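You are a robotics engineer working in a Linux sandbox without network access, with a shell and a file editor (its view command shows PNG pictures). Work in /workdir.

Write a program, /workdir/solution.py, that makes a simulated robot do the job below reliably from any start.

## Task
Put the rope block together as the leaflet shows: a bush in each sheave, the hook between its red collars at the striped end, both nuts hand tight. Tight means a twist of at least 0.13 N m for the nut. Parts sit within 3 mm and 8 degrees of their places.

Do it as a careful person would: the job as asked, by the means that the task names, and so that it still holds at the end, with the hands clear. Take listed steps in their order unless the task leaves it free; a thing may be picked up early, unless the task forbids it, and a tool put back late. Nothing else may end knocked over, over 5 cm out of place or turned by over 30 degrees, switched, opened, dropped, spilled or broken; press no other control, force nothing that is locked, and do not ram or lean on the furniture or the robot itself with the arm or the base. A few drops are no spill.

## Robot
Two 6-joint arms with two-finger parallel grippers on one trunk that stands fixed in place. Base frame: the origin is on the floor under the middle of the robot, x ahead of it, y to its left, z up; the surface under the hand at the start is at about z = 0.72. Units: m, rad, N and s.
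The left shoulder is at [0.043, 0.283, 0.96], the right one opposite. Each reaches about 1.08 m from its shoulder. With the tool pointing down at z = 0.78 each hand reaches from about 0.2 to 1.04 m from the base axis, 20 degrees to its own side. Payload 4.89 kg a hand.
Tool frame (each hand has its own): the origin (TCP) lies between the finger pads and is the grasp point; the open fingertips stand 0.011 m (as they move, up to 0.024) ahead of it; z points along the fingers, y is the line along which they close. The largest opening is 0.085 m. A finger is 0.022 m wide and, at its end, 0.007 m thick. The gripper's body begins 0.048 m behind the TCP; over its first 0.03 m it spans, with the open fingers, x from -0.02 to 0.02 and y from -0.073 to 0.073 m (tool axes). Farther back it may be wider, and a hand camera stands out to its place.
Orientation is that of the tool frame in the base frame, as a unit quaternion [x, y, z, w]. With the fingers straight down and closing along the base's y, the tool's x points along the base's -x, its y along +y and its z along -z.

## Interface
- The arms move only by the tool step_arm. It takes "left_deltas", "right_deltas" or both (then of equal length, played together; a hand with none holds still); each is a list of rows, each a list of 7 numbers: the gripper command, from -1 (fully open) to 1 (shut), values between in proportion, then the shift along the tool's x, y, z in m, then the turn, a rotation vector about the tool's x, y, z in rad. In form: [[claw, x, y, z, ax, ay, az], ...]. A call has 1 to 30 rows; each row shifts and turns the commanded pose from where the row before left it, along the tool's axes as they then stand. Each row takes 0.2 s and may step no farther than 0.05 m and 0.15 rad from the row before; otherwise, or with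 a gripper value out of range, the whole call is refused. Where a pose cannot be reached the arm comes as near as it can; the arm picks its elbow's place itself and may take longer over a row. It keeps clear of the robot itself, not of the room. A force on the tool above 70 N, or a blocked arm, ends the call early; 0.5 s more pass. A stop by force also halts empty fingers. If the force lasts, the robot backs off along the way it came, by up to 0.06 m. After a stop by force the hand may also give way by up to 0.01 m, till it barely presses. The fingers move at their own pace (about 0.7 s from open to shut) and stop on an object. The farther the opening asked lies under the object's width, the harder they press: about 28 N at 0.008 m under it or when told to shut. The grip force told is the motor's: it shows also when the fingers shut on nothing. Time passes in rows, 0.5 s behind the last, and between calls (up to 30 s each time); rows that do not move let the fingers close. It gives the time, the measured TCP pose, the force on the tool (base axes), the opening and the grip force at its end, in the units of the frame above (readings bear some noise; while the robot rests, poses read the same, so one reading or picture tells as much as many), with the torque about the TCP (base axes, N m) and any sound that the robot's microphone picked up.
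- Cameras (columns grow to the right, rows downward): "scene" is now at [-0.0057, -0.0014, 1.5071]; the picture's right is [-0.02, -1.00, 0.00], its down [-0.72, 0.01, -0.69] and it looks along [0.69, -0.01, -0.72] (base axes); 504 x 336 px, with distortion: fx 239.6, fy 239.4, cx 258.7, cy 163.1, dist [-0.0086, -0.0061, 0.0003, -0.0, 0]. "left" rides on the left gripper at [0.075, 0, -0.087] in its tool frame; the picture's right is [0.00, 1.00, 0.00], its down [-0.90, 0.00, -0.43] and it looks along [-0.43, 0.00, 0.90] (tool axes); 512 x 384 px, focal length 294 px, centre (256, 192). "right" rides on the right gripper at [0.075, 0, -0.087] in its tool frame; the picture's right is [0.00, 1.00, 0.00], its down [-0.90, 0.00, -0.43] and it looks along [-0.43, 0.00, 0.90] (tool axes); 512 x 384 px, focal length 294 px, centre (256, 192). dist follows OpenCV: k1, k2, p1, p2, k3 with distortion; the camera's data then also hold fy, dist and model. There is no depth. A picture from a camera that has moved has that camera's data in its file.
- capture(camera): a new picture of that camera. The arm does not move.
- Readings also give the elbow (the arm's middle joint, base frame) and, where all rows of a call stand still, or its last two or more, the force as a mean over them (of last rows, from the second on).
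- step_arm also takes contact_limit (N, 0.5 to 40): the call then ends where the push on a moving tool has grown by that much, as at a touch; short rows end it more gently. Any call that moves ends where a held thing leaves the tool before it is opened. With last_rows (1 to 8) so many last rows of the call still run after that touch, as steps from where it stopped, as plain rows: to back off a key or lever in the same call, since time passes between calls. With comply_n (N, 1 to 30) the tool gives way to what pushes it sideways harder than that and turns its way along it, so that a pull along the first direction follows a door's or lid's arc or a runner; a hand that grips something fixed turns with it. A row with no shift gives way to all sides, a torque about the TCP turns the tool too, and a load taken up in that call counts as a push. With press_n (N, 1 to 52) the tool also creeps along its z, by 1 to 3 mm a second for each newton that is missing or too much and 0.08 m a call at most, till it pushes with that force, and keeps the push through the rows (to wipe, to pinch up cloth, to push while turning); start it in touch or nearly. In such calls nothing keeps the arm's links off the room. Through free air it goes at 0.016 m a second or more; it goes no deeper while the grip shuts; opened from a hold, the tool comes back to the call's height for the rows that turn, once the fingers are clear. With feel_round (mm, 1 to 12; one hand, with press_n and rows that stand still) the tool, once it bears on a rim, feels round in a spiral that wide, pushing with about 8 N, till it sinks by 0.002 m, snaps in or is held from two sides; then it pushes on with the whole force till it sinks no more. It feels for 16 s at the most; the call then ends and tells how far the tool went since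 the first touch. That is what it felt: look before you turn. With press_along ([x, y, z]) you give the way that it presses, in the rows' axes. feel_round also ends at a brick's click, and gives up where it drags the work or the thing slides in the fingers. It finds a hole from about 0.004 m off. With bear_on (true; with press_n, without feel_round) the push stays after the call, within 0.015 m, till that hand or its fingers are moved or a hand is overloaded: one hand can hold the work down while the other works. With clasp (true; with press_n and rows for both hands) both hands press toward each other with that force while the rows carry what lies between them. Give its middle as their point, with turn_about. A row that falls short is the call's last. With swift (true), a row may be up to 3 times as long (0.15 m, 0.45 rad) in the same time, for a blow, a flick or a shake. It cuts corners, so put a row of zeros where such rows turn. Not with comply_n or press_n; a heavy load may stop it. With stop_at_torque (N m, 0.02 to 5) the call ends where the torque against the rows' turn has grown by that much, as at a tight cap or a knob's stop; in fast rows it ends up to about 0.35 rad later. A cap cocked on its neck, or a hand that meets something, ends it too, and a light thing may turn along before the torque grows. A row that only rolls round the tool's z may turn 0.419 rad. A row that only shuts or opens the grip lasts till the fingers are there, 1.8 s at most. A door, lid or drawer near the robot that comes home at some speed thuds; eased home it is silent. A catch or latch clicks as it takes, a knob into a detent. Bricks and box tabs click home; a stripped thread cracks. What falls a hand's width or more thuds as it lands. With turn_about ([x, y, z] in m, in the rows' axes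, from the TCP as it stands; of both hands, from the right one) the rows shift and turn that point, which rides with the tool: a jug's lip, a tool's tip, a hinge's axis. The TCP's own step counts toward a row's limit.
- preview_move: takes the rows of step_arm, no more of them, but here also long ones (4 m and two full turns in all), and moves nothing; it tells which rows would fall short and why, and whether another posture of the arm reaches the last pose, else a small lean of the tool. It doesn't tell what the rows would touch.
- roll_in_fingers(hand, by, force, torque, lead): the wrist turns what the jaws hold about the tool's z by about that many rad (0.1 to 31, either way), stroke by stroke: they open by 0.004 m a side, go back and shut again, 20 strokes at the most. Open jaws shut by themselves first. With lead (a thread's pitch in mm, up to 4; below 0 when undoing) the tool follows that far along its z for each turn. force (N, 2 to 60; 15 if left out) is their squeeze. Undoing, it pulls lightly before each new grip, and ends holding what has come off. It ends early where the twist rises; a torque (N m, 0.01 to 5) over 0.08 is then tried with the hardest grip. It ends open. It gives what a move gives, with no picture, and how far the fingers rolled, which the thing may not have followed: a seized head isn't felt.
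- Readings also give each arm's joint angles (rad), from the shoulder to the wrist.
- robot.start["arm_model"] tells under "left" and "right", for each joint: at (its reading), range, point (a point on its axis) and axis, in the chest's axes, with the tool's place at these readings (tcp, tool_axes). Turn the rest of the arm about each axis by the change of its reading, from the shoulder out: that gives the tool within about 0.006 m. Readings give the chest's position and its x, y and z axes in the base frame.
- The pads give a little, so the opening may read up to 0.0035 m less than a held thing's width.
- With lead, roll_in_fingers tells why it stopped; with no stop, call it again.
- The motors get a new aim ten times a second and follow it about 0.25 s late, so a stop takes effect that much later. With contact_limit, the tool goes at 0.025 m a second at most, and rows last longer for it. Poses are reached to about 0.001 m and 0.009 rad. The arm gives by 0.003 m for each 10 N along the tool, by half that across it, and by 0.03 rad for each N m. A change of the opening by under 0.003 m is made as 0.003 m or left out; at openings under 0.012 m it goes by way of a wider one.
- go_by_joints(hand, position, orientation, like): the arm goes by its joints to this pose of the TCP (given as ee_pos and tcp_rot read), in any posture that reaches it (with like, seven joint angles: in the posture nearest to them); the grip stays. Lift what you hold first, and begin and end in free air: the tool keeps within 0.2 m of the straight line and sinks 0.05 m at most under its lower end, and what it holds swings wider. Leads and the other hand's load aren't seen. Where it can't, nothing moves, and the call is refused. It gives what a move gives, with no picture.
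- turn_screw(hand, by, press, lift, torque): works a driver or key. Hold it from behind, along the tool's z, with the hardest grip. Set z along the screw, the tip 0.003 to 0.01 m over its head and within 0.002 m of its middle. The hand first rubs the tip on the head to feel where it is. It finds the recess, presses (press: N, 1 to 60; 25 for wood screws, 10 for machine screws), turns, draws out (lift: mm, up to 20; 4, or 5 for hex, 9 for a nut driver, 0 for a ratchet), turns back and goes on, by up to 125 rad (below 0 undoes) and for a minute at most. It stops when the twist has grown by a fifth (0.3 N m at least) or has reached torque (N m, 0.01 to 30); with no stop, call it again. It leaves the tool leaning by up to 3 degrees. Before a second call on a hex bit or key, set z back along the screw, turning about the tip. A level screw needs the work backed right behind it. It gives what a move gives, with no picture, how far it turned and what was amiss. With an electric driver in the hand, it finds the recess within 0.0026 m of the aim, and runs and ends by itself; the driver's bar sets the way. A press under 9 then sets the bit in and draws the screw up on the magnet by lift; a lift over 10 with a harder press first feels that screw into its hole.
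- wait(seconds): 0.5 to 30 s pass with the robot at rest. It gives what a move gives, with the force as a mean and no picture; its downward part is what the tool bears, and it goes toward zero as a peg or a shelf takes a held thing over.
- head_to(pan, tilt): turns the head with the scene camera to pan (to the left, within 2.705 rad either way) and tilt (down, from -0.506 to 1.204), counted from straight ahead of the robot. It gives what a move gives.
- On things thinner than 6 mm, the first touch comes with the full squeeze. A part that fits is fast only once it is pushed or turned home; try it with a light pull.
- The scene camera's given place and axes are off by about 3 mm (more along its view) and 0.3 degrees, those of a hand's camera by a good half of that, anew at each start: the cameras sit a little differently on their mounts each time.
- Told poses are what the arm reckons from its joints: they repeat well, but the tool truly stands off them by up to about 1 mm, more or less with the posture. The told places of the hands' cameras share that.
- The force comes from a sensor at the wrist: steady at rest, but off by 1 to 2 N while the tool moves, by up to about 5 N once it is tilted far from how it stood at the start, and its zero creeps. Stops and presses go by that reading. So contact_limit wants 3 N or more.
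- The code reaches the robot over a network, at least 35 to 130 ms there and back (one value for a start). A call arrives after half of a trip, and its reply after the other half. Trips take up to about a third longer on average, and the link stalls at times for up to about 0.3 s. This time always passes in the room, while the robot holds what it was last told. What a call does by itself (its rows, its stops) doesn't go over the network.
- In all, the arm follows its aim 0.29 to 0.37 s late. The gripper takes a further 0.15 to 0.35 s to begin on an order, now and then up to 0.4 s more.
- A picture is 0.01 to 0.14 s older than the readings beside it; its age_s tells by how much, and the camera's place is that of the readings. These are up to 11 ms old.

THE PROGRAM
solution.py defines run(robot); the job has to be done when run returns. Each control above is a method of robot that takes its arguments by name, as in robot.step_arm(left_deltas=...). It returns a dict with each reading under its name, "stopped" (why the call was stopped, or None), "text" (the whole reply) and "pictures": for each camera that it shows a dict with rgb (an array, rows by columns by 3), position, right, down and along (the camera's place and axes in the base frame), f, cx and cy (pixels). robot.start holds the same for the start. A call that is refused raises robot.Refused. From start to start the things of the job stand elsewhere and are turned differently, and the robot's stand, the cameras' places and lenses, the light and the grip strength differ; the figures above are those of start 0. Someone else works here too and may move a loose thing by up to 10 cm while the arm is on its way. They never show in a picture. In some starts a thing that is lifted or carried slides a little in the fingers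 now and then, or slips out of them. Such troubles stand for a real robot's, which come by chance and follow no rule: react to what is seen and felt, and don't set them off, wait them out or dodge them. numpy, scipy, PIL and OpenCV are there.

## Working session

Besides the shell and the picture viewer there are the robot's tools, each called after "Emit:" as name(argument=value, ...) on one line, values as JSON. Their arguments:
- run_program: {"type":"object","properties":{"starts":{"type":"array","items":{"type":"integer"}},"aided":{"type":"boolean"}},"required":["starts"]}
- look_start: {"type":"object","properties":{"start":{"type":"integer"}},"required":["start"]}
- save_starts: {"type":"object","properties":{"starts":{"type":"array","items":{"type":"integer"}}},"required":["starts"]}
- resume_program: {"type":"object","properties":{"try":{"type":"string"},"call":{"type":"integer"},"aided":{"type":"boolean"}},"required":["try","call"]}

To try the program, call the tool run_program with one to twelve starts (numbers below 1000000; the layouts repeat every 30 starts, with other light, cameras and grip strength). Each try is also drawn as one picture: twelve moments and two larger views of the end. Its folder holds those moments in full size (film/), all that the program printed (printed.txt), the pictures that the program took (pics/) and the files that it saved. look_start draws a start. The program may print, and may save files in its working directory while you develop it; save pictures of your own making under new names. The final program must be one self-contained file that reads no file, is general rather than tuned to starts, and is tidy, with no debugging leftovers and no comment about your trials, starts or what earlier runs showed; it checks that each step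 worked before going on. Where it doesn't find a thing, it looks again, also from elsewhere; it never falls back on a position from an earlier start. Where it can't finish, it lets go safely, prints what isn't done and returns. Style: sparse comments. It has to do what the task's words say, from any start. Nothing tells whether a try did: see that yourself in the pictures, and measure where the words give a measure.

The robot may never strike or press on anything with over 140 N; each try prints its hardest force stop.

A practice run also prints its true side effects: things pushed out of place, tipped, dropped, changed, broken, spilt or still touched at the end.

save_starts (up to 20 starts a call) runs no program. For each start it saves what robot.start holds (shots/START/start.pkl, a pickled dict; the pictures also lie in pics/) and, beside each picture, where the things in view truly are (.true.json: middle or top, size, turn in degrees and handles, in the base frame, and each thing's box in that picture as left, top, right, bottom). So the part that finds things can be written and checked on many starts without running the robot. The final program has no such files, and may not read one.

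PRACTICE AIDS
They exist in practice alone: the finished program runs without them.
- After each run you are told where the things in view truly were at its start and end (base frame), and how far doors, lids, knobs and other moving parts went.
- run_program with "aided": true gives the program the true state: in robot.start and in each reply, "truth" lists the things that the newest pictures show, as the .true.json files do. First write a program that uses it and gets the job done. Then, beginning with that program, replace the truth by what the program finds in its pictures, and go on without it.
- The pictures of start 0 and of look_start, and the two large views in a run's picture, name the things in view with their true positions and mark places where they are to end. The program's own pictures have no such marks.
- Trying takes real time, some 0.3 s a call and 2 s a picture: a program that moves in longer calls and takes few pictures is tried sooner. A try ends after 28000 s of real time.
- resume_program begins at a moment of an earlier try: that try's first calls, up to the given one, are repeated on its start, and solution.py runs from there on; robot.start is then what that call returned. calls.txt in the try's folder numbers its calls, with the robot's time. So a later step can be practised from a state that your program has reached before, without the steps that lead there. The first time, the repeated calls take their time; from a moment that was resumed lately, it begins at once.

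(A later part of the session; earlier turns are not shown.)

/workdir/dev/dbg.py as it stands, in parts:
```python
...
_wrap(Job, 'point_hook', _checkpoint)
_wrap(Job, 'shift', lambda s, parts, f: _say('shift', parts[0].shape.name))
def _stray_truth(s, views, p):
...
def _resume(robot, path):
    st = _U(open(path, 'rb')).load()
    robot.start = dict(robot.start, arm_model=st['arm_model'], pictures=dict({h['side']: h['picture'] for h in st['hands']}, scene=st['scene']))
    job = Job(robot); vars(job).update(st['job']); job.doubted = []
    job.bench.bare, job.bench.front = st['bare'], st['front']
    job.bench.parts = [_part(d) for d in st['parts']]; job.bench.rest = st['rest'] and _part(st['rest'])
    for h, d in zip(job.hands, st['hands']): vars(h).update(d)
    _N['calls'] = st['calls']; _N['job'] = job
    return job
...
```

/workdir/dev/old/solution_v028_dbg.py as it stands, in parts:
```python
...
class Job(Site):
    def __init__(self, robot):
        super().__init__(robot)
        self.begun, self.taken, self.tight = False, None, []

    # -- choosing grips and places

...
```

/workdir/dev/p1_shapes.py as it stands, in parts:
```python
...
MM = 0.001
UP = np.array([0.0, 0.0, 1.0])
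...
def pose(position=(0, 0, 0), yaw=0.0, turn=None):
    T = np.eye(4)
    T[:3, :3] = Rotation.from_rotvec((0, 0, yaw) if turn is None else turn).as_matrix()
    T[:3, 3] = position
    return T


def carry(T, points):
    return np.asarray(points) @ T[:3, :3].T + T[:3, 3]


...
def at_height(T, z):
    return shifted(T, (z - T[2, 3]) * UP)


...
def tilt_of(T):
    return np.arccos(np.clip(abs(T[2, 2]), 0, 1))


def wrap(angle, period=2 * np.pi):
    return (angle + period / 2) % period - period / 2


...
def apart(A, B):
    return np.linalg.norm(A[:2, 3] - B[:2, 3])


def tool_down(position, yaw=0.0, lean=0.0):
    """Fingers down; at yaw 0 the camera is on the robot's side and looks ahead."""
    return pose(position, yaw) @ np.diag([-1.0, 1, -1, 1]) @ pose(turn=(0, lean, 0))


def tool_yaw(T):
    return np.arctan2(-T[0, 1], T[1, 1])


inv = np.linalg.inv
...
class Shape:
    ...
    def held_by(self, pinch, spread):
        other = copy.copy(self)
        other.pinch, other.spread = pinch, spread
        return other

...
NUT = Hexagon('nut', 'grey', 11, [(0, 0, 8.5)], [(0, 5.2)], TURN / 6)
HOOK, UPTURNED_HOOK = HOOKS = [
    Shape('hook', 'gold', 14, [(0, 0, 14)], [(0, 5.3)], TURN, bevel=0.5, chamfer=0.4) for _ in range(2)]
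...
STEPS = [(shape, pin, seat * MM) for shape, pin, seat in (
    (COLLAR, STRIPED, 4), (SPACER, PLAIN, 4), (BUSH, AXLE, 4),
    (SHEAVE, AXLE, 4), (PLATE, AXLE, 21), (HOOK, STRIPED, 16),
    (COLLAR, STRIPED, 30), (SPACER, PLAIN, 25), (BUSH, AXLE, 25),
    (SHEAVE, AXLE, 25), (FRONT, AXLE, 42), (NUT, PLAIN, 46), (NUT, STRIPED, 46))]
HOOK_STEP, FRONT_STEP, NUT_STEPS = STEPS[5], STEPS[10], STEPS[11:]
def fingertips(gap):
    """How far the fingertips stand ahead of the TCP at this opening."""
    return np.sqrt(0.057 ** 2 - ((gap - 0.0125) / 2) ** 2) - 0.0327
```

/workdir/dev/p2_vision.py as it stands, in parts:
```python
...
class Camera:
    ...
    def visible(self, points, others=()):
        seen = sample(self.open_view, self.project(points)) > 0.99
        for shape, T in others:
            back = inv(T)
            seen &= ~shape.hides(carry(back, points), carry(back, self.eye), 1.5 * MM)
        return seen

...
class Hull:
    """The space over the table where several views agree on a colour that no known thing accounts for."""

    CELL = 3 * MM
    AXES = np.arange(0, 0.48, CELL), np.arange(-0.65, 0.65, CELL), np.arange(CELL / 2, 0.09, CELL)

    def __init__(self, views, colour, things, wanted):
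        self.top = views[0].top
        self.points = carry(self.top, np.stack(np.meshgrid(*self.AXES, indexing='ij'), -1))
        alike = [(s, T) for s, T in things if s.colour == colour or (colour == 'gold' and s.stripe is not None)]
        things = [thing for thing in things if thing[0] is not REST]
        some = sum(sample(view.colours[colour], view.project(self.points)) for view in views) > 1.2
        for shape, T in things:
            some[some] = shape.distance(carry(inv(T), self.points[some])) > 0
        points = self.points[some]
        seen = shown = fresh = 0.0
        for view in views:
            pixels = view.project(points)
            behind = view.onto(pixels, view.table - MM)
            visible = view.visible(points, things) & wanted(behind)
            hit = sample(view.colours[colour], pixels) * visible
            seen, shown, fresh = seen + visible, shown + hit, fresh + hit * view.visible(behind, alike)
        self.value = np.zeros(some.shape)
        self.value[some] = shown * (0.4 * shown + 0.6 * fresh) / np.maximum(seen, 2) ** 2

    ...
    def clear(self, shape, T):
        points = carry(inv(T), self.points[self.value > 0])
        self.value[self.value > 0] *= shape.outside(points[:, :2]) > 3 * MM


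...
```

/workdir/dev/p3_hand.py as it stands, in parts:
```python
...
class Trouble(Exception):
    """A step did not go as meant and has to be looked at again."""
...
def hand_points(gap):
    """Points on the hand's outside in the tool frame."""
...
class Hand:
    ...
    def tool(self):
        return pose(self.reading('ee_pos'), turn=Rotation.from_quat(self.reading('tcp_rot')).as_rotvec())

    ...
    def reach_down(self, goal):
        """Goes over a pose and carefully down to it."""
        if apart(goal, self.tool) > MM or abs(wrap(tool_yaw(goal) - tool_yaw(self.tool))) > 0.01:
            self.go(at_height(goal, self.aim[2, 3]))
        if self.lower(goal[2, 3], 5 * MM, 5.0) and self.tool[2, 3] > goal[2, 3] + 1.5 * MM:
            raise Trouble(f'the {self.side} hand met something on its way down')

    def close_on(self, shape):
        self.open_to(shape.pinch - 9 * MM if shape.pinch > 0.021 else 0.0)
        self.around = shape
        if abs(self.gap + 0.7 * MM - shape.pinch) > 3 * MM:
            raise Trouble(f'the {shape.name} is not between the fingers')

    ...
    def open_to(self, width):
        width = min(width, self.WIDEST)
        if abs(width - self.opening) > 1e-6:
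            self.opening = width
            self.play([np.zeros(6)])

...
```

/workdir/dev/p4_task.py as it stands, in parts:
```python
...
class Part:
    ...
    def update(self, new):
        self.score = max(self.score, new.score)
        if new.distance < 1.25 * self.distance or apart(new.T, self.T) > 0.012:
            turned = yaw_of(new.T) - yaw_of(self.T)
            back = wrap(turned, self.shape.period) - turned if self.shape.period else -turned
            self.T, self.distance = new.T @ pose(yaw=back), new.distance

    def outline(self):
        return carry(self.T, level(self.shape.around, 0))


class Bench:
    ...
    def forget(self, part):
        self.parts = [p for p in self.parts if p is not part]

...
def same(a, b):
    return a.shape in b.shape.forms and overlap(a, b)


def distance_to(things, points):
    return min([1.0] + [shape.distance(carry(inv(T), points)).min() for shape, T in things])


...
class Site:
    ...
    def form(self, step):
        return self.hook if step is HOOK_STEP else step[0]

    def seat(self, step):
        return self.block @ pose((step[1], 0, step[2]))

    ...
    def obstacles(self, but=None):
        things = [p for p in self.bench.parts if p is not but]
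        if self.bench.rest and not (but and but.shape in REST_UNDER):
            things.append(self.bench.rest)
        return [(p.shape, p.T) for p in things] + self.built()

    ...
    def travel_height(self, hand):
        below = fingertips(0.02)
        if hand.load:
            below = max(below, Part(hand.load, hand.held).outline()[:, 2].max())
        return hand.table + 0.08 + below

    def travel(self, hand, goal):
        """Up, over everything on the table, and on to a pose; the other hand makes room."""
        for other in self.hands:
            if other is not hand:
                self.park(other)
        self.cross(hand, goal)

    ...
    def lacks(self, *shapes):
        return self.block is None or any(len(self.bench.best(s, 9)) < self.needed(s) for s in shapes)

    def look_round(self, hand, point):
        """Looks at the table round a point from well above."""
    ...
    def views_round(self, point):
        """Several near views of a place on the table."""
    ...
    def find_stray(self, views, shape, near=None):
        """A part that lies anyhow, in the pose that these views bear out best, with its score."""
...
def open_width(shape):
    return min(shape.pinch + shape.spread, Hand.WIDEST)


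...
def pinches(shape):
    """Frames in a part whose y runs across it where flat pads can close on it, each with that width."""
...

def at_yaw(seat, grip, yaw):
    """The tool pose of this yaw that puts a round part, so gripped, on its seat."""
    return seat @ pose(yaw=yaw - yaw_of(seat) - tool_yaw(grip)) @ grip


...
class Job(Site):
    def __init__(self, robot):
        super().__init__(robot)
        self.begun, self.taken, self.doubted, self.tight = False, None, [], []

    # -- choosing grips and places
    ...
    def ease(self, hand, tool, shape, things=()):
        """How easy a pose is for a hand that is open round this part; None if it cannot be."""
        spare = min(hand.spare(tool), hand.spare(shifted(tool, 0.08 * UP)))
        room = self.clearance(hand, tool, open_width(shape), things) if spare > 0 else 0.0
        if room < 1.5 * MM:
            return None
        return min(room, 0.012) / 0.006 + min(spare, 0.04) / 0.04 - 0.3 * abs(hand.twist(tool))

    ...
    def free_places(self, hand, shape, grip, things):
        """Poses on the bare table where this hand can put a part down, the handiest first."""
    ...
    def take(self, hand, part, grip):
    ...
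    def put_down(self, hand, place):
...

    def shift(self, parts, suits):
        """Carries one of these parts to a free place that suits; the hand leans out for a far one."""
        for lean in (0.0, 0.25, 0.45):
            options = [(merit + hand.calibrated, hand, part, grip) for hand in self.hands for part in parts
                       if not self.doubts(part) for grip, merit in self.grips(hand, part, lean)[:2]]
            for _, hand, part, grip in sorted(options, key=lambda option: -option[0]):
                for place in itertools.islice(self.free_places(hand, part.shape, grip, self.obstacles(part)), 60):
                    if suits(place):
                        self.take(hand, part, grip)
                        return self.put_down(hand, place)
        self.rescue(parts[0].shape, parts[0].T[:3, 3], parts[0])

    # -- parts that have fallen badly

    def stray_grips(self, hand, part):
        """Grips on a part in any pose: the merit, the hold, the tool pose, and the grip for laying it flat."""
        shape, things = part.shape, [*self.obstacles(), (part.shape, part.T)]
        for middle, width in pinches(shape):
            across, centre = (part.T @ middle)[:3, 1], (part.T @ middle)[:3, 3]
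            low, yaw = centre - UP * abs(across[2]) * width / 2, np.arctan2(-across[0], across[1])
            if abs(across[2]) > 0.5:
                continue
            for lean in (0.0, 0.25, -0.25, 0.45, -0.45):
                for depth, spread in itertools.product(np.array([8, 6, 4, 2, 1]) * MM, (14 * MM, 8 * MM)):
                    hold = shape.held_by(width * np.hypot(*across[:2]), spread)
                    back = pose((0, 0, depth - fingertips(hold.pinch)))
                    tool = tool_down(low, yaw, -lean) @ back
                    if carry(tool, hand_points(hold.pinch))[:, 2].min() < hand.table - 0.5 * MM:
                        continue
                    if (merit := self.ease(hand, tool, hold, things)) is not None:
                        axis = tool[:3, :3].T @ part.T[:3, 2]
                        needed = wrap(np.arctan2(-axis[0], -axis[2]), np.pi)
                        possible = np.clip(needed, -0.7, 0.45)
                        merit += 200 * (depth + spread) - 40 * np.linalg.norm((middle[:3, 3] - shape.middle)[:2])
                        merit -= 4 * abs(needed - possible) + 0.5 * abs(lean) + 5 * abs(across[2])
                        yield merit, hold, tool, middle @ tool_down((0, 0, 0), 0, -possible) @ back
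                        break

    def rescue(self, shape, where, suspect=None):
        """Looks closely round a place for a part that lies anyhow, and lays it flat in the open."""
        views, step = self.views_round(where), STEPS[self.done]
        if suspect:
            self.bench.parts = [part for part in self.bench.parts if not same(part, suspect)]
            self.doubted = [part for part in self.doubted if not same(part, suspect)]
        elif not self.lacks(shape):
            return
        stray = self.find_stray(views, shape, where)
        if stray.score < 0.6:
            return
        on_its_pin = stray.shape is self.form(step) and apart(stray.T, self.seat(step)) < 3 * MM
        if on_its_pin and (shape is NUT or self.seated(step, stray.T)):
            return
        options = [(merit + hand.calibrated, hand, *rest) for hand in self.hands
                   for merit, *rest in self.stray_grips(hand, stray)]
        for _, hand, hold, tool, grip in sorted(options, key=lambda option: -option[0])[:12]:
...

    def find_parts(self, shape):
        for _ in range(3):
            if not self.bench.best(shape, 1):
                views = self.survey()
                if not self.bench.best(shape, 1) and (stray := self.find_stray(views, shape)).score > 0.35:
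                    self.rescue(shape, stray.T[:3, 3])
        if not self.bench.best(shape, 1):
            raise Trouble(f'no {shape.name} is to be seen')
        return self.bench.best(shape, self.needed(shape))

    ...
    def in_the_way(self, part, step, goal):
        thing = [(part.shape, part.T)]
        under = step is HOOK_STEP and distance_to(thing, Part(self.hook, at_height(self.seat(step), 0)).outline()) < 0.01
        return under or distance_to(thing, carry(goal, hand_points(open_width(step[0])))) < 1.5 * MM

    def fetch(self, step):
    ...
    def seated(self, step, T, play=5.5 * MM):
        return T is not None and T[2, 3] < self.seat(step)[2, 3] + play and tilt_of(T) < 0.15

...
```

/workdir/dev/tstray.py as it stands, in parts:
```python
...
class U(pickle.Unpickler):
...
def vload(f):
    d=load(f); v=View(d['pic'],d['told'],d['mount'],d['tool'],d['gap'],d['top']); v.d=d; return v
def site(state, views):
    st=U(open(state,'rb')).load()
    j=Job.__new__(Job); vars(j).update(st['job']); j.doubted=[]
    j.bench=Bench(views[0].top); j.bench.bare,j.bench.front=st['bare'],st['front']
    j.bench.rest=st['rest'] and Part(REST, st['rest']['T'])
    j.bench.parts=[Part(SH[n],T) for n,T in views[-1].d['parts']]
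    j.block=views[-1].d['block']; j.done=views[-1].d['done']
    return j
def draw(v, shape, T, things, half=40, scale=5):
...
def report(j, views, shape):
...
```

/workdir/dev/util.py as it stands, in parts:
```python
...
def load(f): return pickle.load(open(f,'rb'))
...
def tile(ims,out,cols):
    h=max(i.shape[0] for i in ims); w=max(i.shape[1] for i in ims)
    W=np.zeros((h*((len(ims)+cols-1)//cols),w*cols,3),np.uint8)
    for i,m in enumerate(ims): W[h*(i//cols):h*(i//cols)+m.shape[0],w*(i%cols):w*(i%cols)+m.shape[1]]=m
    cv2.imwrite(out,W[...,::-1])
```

```bash
cd /workdir/runs/040_start3 && ls | head -30; ls pics | tail -5; ls pics | grep -E "^0?(61[3-9])" ; grep -n "\[61[0-9]" log.txt | head -20; cat ../../dev/util.py; cat ../../dev/tstray.py; cat ../../dev/t.py
```

```text
calls.txt
film
film.png
log.txt
pics
printed.txt
s0038.pkl
s0054.pkl
s0081.pkl
s0119.pkl
s0146.pkl
s0163.pkl
s0188.pkl
s0192.pkl
s0209.pkl
s0238.pkl
s0256.pkl
s0286.pkl
s0302.pkl
s0315.pkl
s0332.pkl
s0349.pkl
s0366.pkl
s0401.pkl
s0418.pkl
s0435.pkl
s0484.pkl
s0509.pkl
s0515.pkl
s0583.pkl
973_right.png
975_right.json
975_right.png
978_left.json
978_left.png
613_right.json
613_right.png
615_right.json
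615_right.png
617_right.json
617_right.png
619_right.json
619_right.png
334:[610 1205s] survey () top [ 0.53 -0.05] 0.0 missing [] []
335:[610 1205s] rescue collar [788.  68. 720.] True
336:[619 1224s] stray collar score 0.90 at [781.2  69.5 731.9] tilt 89 ('err', array([-0.8, -0.5,  0.9]), 'tilt', 90) [613, 615, 617, 619] cpu 3
337:[619 1224s] TROUBLE the collar is out of reach
import numpy as np, cv2, pickle
def load(f): return pickle.load(open(f,'rb'))
def proj(pic,P):
    d=np.asarray(P)-pic['position']
    z=d@pic['along']
    return np.stack([pic['cx']+pic['f']*(d@pic['right'])/z, pic['cy']+pic['f']*(d@pic['down'])/z],-1)
def rect(pic,c,yaw,w,h,res=0.0002,grid=0.01):
    xs=np.arange(-w/2,w/2+1e-9,res); ys=np.arange(h/2,-h/2-1e-9,-res)
    X,Y=np.meshgrid(xs,ys); ca,sa=np.cos(np.radians(yaw)),np.sin(np.radians(yaw))
    P=np.stack([c[0]+ca*X-sa*Y,c[1]+sa*X+ca*Y,np.full_like(X,c[2])],-1)
    uv=(proj(pic,P)-0.5).astype(np.float32)
    im=cv2.remap(pic['rgb'],uv[...,0],uv[...,1],cv2.INTER_CUBIC)
    im=np.clip(255*(im/255.)**0.7,0,255).astype(np.uint8)
    if grid:
        for gx in np.arange(-int(w/2/grid),int(w/2/grid)+1)*grid:
            for gy in np.arange(-int(h/2/grid),int(h/2/grid)+1)*grid:
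                cv2.circle(im,(int(round((gx+w/2)/res)),int(round((h/2-gy)/res))),1,(255,0,255) if abs(gx)+abs(gy)>1e-6 else (0,255,0),-1)
    return im
def tile(ims,out,cols):
    h=max(i.shape[0] for i in ims); w=max(i.shape[1] for i in ims)
    W=np.zeros((h*((len(ims)+cols-1)//cols),w*cols,3),np.uint8)
    for i,m in enumerate(ims): W[h*(i//cols):h*(i//cols)+m.shape[0],w*(i%cols):w*(i%cols)+m.shape[1]]=m
    cv2.imwrite(out,W[...,::-1])
import sys, glob, time, pickle, types
exec(''.join(open(f).read() for f in ('p1_shapes.py','p2_vision.py','p3_hand.py','p4_task.py')))
from util import *
np.set_printoptions(precision=2, suppress=True, linewidth=200)
SH={s.name:s for s in (REST,BACK,FRONT,PLATE,SHEAVE,BUSH,SPACER,COLLAR,NUT,HOOK)}
TN = {'bush': 'bronze bush', 'spacer': 'long spacer', 'collar': 'hook collar', 'block': 'back cheek'}
OFF = {'back cheek': (8, 0, 30), 'front cheek': (8, 0, 2), 'middle plate': (-17, 0, 2), 'hook': (42, 2, 7), 'block': (8, 0, 30)}
SH['upturned']=UPTURNED_HOOK
class U(pickle.Unpickler):
    def persistent_load(self, n): return SH[n]
def vload(f):
    d=load(f); v=View(d['pic'],d['told'],d['mount'],d['tool'],d['gap'],d['top']); v.d=d; return v
def site(state, views):
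    st=U(open(state,'rb')).load()
    j=Job.__new__(Job); vars(j).update(st['job']); j.doubted=[]
    j.bench=Bench(views[0].top); j.bench.bare,j.bench.front=st['bare'],st['front']
    j.bench.rest=st['rest'] and Part(REST, st['rest']['T'])
    j.bench.parts=[Part(SH[n],T) for n,T in views[-1].d['parts']]
    j.block=views[-1].d['block']; j.done=views[-1].d['done']
    return j
def draw(v, shape, T, things, half=40, scale=5):
    c=v.project(carry(T,shape.middle+UP*shape.height/2)); half=int(half*(1+ (shape.reach>0.03)*1.0)); scale=scale if shape.reach<0.03 else scale/2
    x0,y0=int(c[0]-half),int(c[1]-half)
    M=np.array([[1/scale,0,x0+0.5/scale-0.5],[0,1/scale,y0+0.5/scale-0.5]])
    im=cv2.warpAffine(v.rgb,M,(int(2*half*scale),int(2*half*scale)),flags=cv2.INTER_CUBIC|cv2.WARP_INVERSE_MAP)
    im=(255*(np.clip(im,0,255)/255)**0.6).astype(np.uint8)
    T=top_toward(shape,T,v.eye)
    for u,w in (v.project(carry(T,v.edges(shape,T,things)[0]))-(x0,y0)+0.5)*scale-0.5: cv2.circle(im,(int(round(u)),int(round(w))),1,(0,255,0),-1)
    return im
def report(j, views, shape):
    t=time.time(); p=j.find_stray(views,shape,views[0].onto(views[0].centre,0.72))
    if p.T is None: print(shape.name,'none'); return p
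    print('UP' * (p.shape is UPTURNED_HOOK), end=' ')
    c = carry(p.T, np.array(OFF.get(shape.name, (0, 0, shape.height * 500))) * MM)
    tr=[t for v in views for t in (v.d['truth'] or []) if t['name']==TN.get(shape.name,shape.name)]
    b=min(tr,key=lambda t:np.linalg.norm(c-t['centre'])) if tr else None
    print('%-12s score %.2f tilt %.0f at'%(shape.name,p.score,np.degrees(tilt_of(p.T))),c*1000,b and ('err',(c-b['centre'])*1000,'tilt',b['tilt']),'%.0fs'%(time.time()-t), 'filled %.2f'%getattr(p,'filled',0))
    return p
if __name__=='__main__':
    run_, case = sys.argv[1:3]
    views=[vload(f) for f in sorted(glob.glob('../runs/%s/v*.pkl'%run_))[:4]]
    j=site(sorted(glob.glob('../runs/%s/s*.pkl'%case))[-1],views)
    shape=STEPS[j.done][0]
    p=report(j,views,shape)
    tile([draw(v,shape,p.T,j.obstacles()) for v in views],'a.png',4)
exec(open('tstray.py').read().split("if __name__")[0])
for s in (PLATE,FRONT,HOOK,UPTURNED_HOOK,NUT,BUSH):
    from collections import Counter
    print(s.name, Counter((round(m[0,3]*1000),round(w*1000)) for m,w in pinches(s)))
def hands(j, state):
    st=U(open(state,'rb')).load(); j.hands=[]
    for d in st['hands']:
        h=Hand.__new__(Hand); vars(h).update(d); j.hands.append(h)
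for r,n in (('039_start1',429),('039_start2',685),('039_start3',1045),('039_start4',666),('039_start5',886),('039_start6',607)):
    views=[vload('../runs/%s/v%04d.pkl'%(r,n+2*i)) for i in range(4)]
    state=sorted(glob.glob('../runs/%s/s*.pkl'%r))[-1]
    j=site(state,views); hands(j,state); shape=STEPS[j.done][0]; j.hook=HOOK
    j.bench.parts=[p for p in j.bench.parts if p.shape is not shape]
    p=report(j,views,shape); t=time.time()
    opts=sorted([(m,h.side,hold.pinch*1000,hold.spread*1000,tool[:3,3]*1000,tilt_of(tool),tilt_of(g)) for h in j.hands for m,hold,tool,g in j.stray_grips(h,p)],key=lambda o:-o[0])
    print('   ',len(opts),opts[:1],'%.0fs'%(time.time()-t))
```

```bash
cd /workdir/dev && cat > t.py <<'E'
exec(open('tstray.py').read().split("if __name__")[0])
def hands(j, state):
    st=U(open(state,'rb')).load(); j.hands=[]
    for d in st['hands']:
        h=Hand.__new__(Hand); vars(h).update(d); j.hands.append(h)
ims=[]
for r,ns in (('040_start3',(613,615,617,619)),('040_start4',(563,565,567,569))):
    views=[vload('../runs/%s/v%04d.pkl'%(r,n)) for n in ns]
    state=sorted(glob.glob('../runs/%s/s*.pkl'%r))[-1]
    j=site(state,views); hands(j,state); shape=STEPS[j.done][0]; j.hook=HOOK
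    j.bench.parts=[p for p in j.bench.parts if p.shape not in shape.forms]
    p=report(j,views,shape); t=time.time()
    opts=sorted([(m,h.side,hold.pinch*1000,hold.spread*1000,tool[:3,3]*1000,np.degrees(tool_yaw(tool)),tilt_of(tool),tilt_of(g)) for h in j.hands for m,hold,tool,g in j.stray_grips(h,p)],key=lambda o:-o[0])
    print('   ',len(opts),'%.0fs'%(time.time()-t))
    for o in opts[:5]: print(o)
    ims+=[draw(v,p.shape,p.T,j.obstacles()) for v in views]
tile(ims,'a.png',4)
E
python3 t.py; grep -n -A12 "^\[569" ../runs/040_start4/log.txt | head -30
```

```text
 collar       score 0.90 tilt 89 at [781.23  69.5  731.85] ('err', array([-0.77, -0.5 ,  0.85]), 'tilt', 90) 3s filled 0.00
    0 1s
UP hook         score 0.92 tilt 2 at [ 701.84 -120.31  728.94] ('err', array([-3.16,  2.69, -1.06]), 'tilt', 177) 4s filled 0.00
    67 3s
(np.float64(5.011165412801418), 'right', np.float64(53.99940403718176), 14.0, array([ 722.58, -107.88,  741.67]), np.float64(-6.938521742963579), np.float64(0.0), np.float64(0.02791921784708524))
(np.float64(5.006529314076452), 'left', np.float64(53.99940403718176), 14.0, array([ 722.58, -107.88,  741.67]), np.float64(-6.938521742963579), np.float64(0.0), np.float64(0.02791921784708524))
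(np.float64(4.556938050377204), 'right', np.float64(53.99940403718176), 14.0, array([ 726.12, -108.31,  743.22]), np.float64(-6.938521742963579), np.float64(0.2500000000000002), np.float64(0.27791921784708284))
(np.float64(4.440069783063054), 'left', np.float64(53.982097368217545), 14.0, array([ 722.58, -107.88,  741.1 ]), np.float64(-81.92608257494751), np.float64(0.0), np.float64(0.011771062392554182))
(np.float64(4.278223788995745), 'right', np.float64(53.98209736821756), 14.0, array([ 722.58, -107.88,  741.1 ]), np.float64(98.07391742505249), np.float64(0.0), np.float64(0.01177106239254475))
322:[569 1005s] stray hook UPTURNED score 0.91 at [ 704.3 -123.5  729. ] tilt 2 ('err', array([-0.7, -0.5, -1. ]), 'tilt', 177) [563, 565, 567, 569] cpu 5
323-[572 1024s]   lower True left 11.3 xy [0.96 0.12] [0.5, 0.4, 0.9]
324-[572 1024s] TROUBLE the right hand met something on its way down
325-[576 1028s] === step 5 hook
326-[578 1031s]   block OK back cheek m0.65 s0.39 c0.00 at [680.8 -55.2 720.2] -58.5 err [0.  0.  0.2] tilt 0 dyaw 0.5
327-[578 1031s]   on_pin NO hook m0.22 s0.94 c0.11 at [ 715.5 -109.8  737.9] -14.4 err [51.6  4.8 15.2] tilt 177 dyaw -52.4 off [-1.29  1.02  1.74] tilt 1.3 swing 44.2
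328-[596 1064s] survey () top [0.52 0.01] -1.0 missing ['bush'] []
329-[596 1064s] shift hook
330-[596 1064s] rescue hook [ 670. -147.  721.] True
331-[604 1078s] stray hook UPTURNED score 0.92 at [ 704.4 -123.6  729. ] tilt 1 ('err', array([-0.6, -0.6, -1. ]), 'tilt', 177) [598, 600, 602, 604] cpu 4
332-[607 1095s]   lower True left 11.7 xy [0.04 0.57] [0.6, -0.2, 0.8]
333-[607 1095s] TROUBLE the right hand met something on its way down
334-[611 1099s] === step 5 hook
```

View /workdir/dev/a.png

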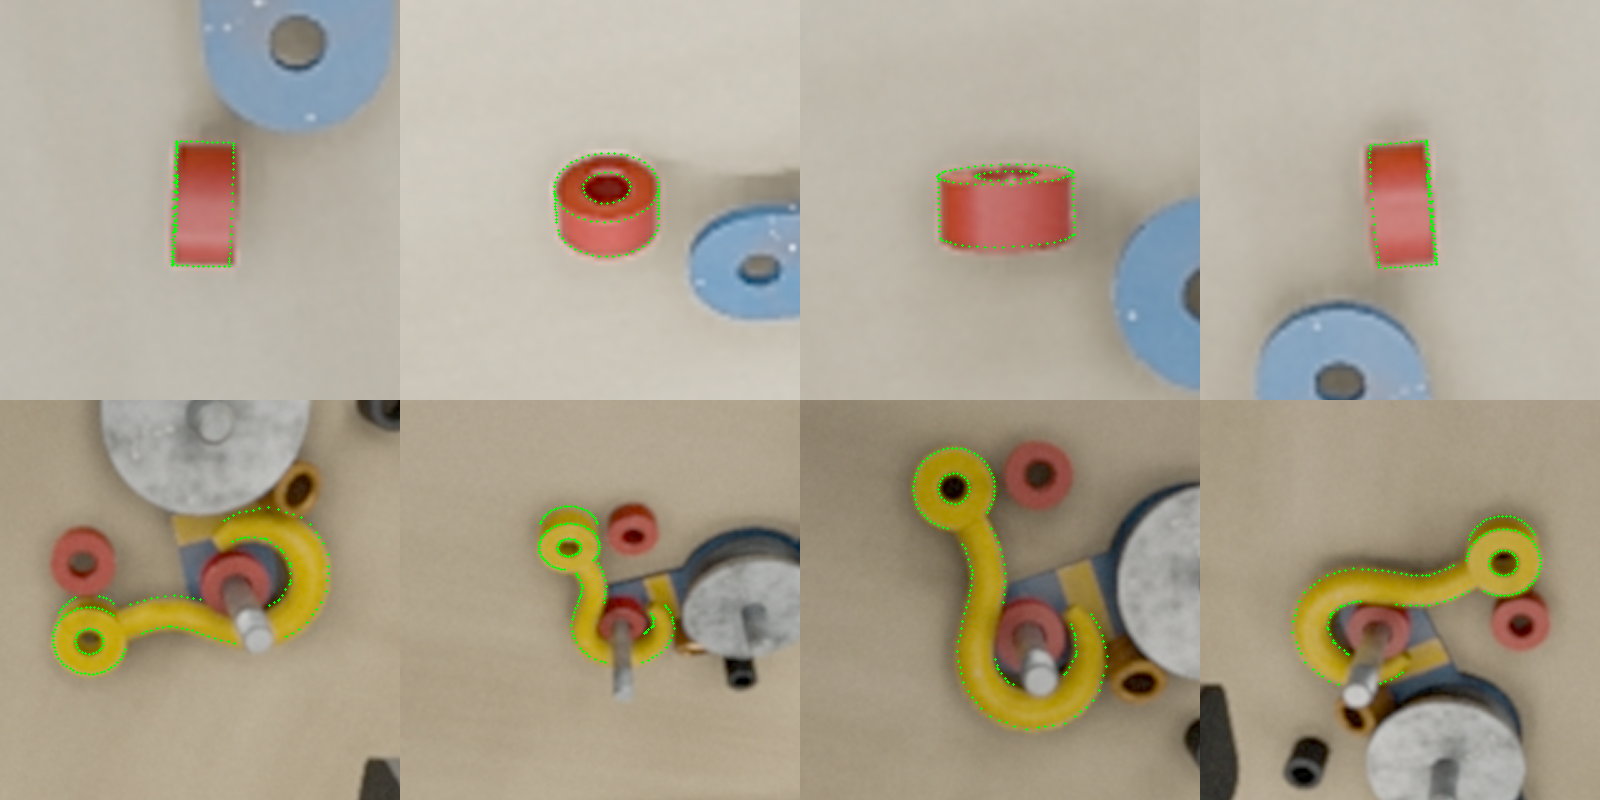

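```bash
cd /workdir/dev && cat ed.py && cat > /tmp/e.py <<'E'
from ed import *
import re
s=open('p4_task.py').read()
def rep(a,b):
    global s
    assert s.count(a)==1,(s.count(a),a)
    s=s.replace(a,b)
rep('''    def shift(self, parts, suits):
        """Carries one of these parts to a free place that suits; the hand leans out for a far one."""
''','''    def carry_off(self, parts, suits):
        """Carries one of these parts to a free place that suits, if it can; the hand leans out for a far one."""
''')
rep('''                        self.take(hand, part, grip)
                        return self.put_down(hand, place)
        self.rescue(parts[0].shape, parts[0].T[:3, 3], parts[0])
''','''                        self.take(hand, part, grip)
                        self.put_down(hand, place)
                        return True
        return False

    def shift(self, parts, suits):
        if not self.carry_off(parts, suits):
            self.rescue(parts[0].shape, parts[0].T[:3, 3], parts[0])
''')
a=s.index('    def stray_grips(self'); b=s.index('    def find_parts(self')
s=s[:a]+'''    def stray_grips(self, hand, part):
        """Grips on a part in any pose: the merit, the hold, the tool pose, and the grip for laying it flat."""
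        shape, things = part.shape, [*self.obstacles(), (part.shape, part.T)]
        for (middle, width), lean in itertools.product(pinches(shape), (0.0, 0.25, -0.25, 0.45, -0.45)):
            across, centre = (part.T @ middle)[:3, 1], (part.T @ middle)[:3, 3]
            low, yaw = centre - UP * abs(across[2]) * width / 2, np.arctan2(-across[0], across[1])
            if abs(across[2]) > 0.5:
                continue
            for depth, spread in itertools.product(np.array([8, 6, 4, 2, 1]) * MM, (14 * MM, 8 * MM)):
                hold = shape.held_by(width * np.hypot(*across[:2]), spread)
                back = pose((0, 0, depth - fingertips(hold.pinch)))
                tool = tool_down(low, yaw, -lean) @ back
                if carry(tool, hand_points(hold.pinch))[:, 2].min() < hand.table - 0.5 * MM:
                    continue
                if (merit := self.ease(hand, tool, hold, things)) is not None:
                    axis = tool[:3, :3].T @ part.T[:3, 2]
                    needed = wrap(np.arctan2(-axis[0], -axis[2]), np.pi)
                    possible = np.clip(needed, -0.7, 0.45)
                    merit += 200 * (depth + spread) - 40 * np.linalg.norm((middle[:3, 3] - shape.middle)[:2])
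                    merit -= 4 * abs(needed - possible) + 0.5 * abs(lean) + 5 * abs(across[2])
                    merit -= 4 * sum(alike(tool, T) for T in self.failed_grips)
                    yield merit, hold, tool, middle @ tool_down((0, 0, 0), 0, -possible) @ back
                    break

    def lay_flat(self, stray):
        """Lifts a part out of any pose and lays it flat in the open, if there is a grip for that."""
        things = [*self.obstacles(), (stray.shape, stray.T)]
        options = [(merit + hand.calibrated, hand, *rest) for hand in self.hands
                   for merit, *rest in self.stray_grips(hand, stray)]
        for _, hand, hold, tool, grip in sorted(options, key=lambda option: -option[0])[:12]:
            for place in self.free_places(hand, stray.shape, grip, things):
                self.failed_grips.append(tool)
                hand.open_to(open_width(hold))
                self.travel(hand, at_height(tool, self.travel_height(hand)))
                hand.reach_down(tool)
                hand.close_on(hold)
                hand.load, hand.held, self.taken = stray.shape, inv(grip), place
                self.put_down(hand, place)
                self.failed_grips.clear()
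                self.bench.forget(place)
                self.look_round(hand, place.T[:3, 3])
                return True
        return False

    def rescue(self, shape, where, suspect=None):
        """Looks closely round a place for a part that lies anyhow; lays it flat, or makes room round it."""
        views, step = self.views_round(where), STEPS[self.done]
        if suspect:
            self.bench.parts = [part for part in self.bench.parts if not same(part, suspect)]
            self.doubted = [part for part in self.doubted if not same(part, suspect)]
        elif not self.lacks(shape):
            return
        stray = self.find_stray(views, shape, where)
        if stray.score < 0.6:
            return
        on_its_pin = stray.shape is self.form(step) and apart(stray.T, self.seat(step)) < 3 * MM
        if on_its_pin and (shape is NUT or self.seated(step, stray.T)) or self.lay_flat(stray):
            return
        body = carry(stray.T, stray.shape.solid)
        beside = [part for part in self.bench.parts if distance_to([(part.shape, part.T)], body) < 0.035]
        self.bench.parts.append(stray)
        self.doubted.append(stray)
        if not self.carry_off(beside, lambda place: apart(place.T, stray.T) > 0.12):
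            raise Trouble(f'the {shape.name} is out of reach')

'''+s[b:]
rep('''def at_yaw(seat''','''def alike(A, B):
    """Whether two tool poses put the fingers in much the same places."""
    return apart(A, B) < 0.01 and abs(wrap(tool_yaw(A) - tool_yaw(B), np.pi)) < 0.5


def at_yaw(seat''')
rep('''        self.begun, self.taken, self.doubted, self.tight = False, None, [], []
''','''        self.begun, self.taken, self.tight = False, None, []
        self.doubted, self.failed_grips = [], []
''')
rep('''        under = step is HOOK_STEP and distance_to(thing, Part(self.hook, at_height(self.seat(step), 0)).outline()) < 0.01
        return under or distance_to(thing, carry(goal, hand_points(open_width(step[0])))) < 1.5 * MM
''','''        if step is HOOK_STEP and distance_to(thing, Part(self.hook, at_height(self.seat(step), 0)).outline()) < 0.01:
            return True
        return distance_to(thing, carry(goal, hand_points(open_width(step[0])))) < 1.5 * MM
''')
open('p4_task.py','w').write(s)
s=open('p2_vision.py').read()
rep("np.arange(-0.65, 0.65, CELL)","np.arange(-0.57, 0.57, CELL)")
rep("alike = [(s, T) for s, T in things","of_colour = [(s, T) for s, T in things")
rep("view.visible(behind, alike)","view.visible(behind, of_colour)")
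open('p2_vision.py','w').write(s)
E
PYTHONPATH=. python3 /tmp/e.py && sed -i "s/job.doubted = \[\]/job.doubted, job.failed_grips = [], []/" dbg.py && sed -i "s/j.doubted=\[\]/j.doubted=[]; j.failed_grips=[]/" tstray.py && sed -i "s/_wrap(Job, 'shift', lambda s, parts, f: _say('shift', parts\[0\].shape.name))/_wrap(Job, 'carry_off', lambda s, parts, f: _say('carry_off', [p.shape.name for p in parts]))/" dbg.py && python3 t.py | cut -c1-200 && ./build.sh dbg.py e5.py && awk 'length>120' p*.py
```

```text
def sub(path, old, new):
    s = open(path).read()
    assert s.count(old) == 1, (path, s.count(old), old)
    open(path, 'w').write(s.replace(old, new))
def between(path, a, b, new):
    s = open(path).read()
    assert s.count(a) == 1, (a, s.count(a))
    i = s.index(a); j = s.index(b, i + 1)
    open(path, 'w').write(s[:i] + new + s[j:])
 collar       score 0.89 tilt 89 at [781.22  69.47 731.87] ('err', array([-0.78, -0.53,  0.87]), 'tilt', 90) 2s filled 0.00
    0 0s
UP hook         score 0.92 tilt 2 at [ 701.85 -120.31  728.95] ('err', array([-3.15,  2.69, -1.05]), 'tilt', 177) 4s filled 0.00
    67 3s
(np.float64(5.010928588877578), 'right', np.float64(53.999401900054934), 14.0, array([ 722.58, -107.87,  741.68]), np.float64(-6.935036054955694), np.float64(0.0), np.float64(0.02798892907173314))
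(np.float64(5.00625637282483), 'left', np.float64(53.999401900054934), 14.0, array([ 722.58, -107.87,  741.68]), np.float64(-6.935036054955694), np.float64(0.0), np.float64(0.02798892907173314))
(np.float64(4.556590184073918), 'right', np.float64(53.999401900054934), 14.0, array([ 726.12, -108.3 ,  743.23]), np.float64(-6.935036054955694), np.float64(0.2500000000000002), np.float64(0.27798892
(np.float64(4.439693982621314), 'left', np.float64(53.98200667117458), 14.0, array([ 722.58, -107.87,  741.11]), np.float64(-81.92253941367873), np.float64(0.0), np.float64(0.011797285209496888))
(np.float64(4.277811269367643), 'right', np.float64(53.982006671174595), 14.0, array([ 722.58, -107.87,  741.11]), np.float64(98.07746058632128), np.float64(0.0), np.float64(0.011797285209487477))
```

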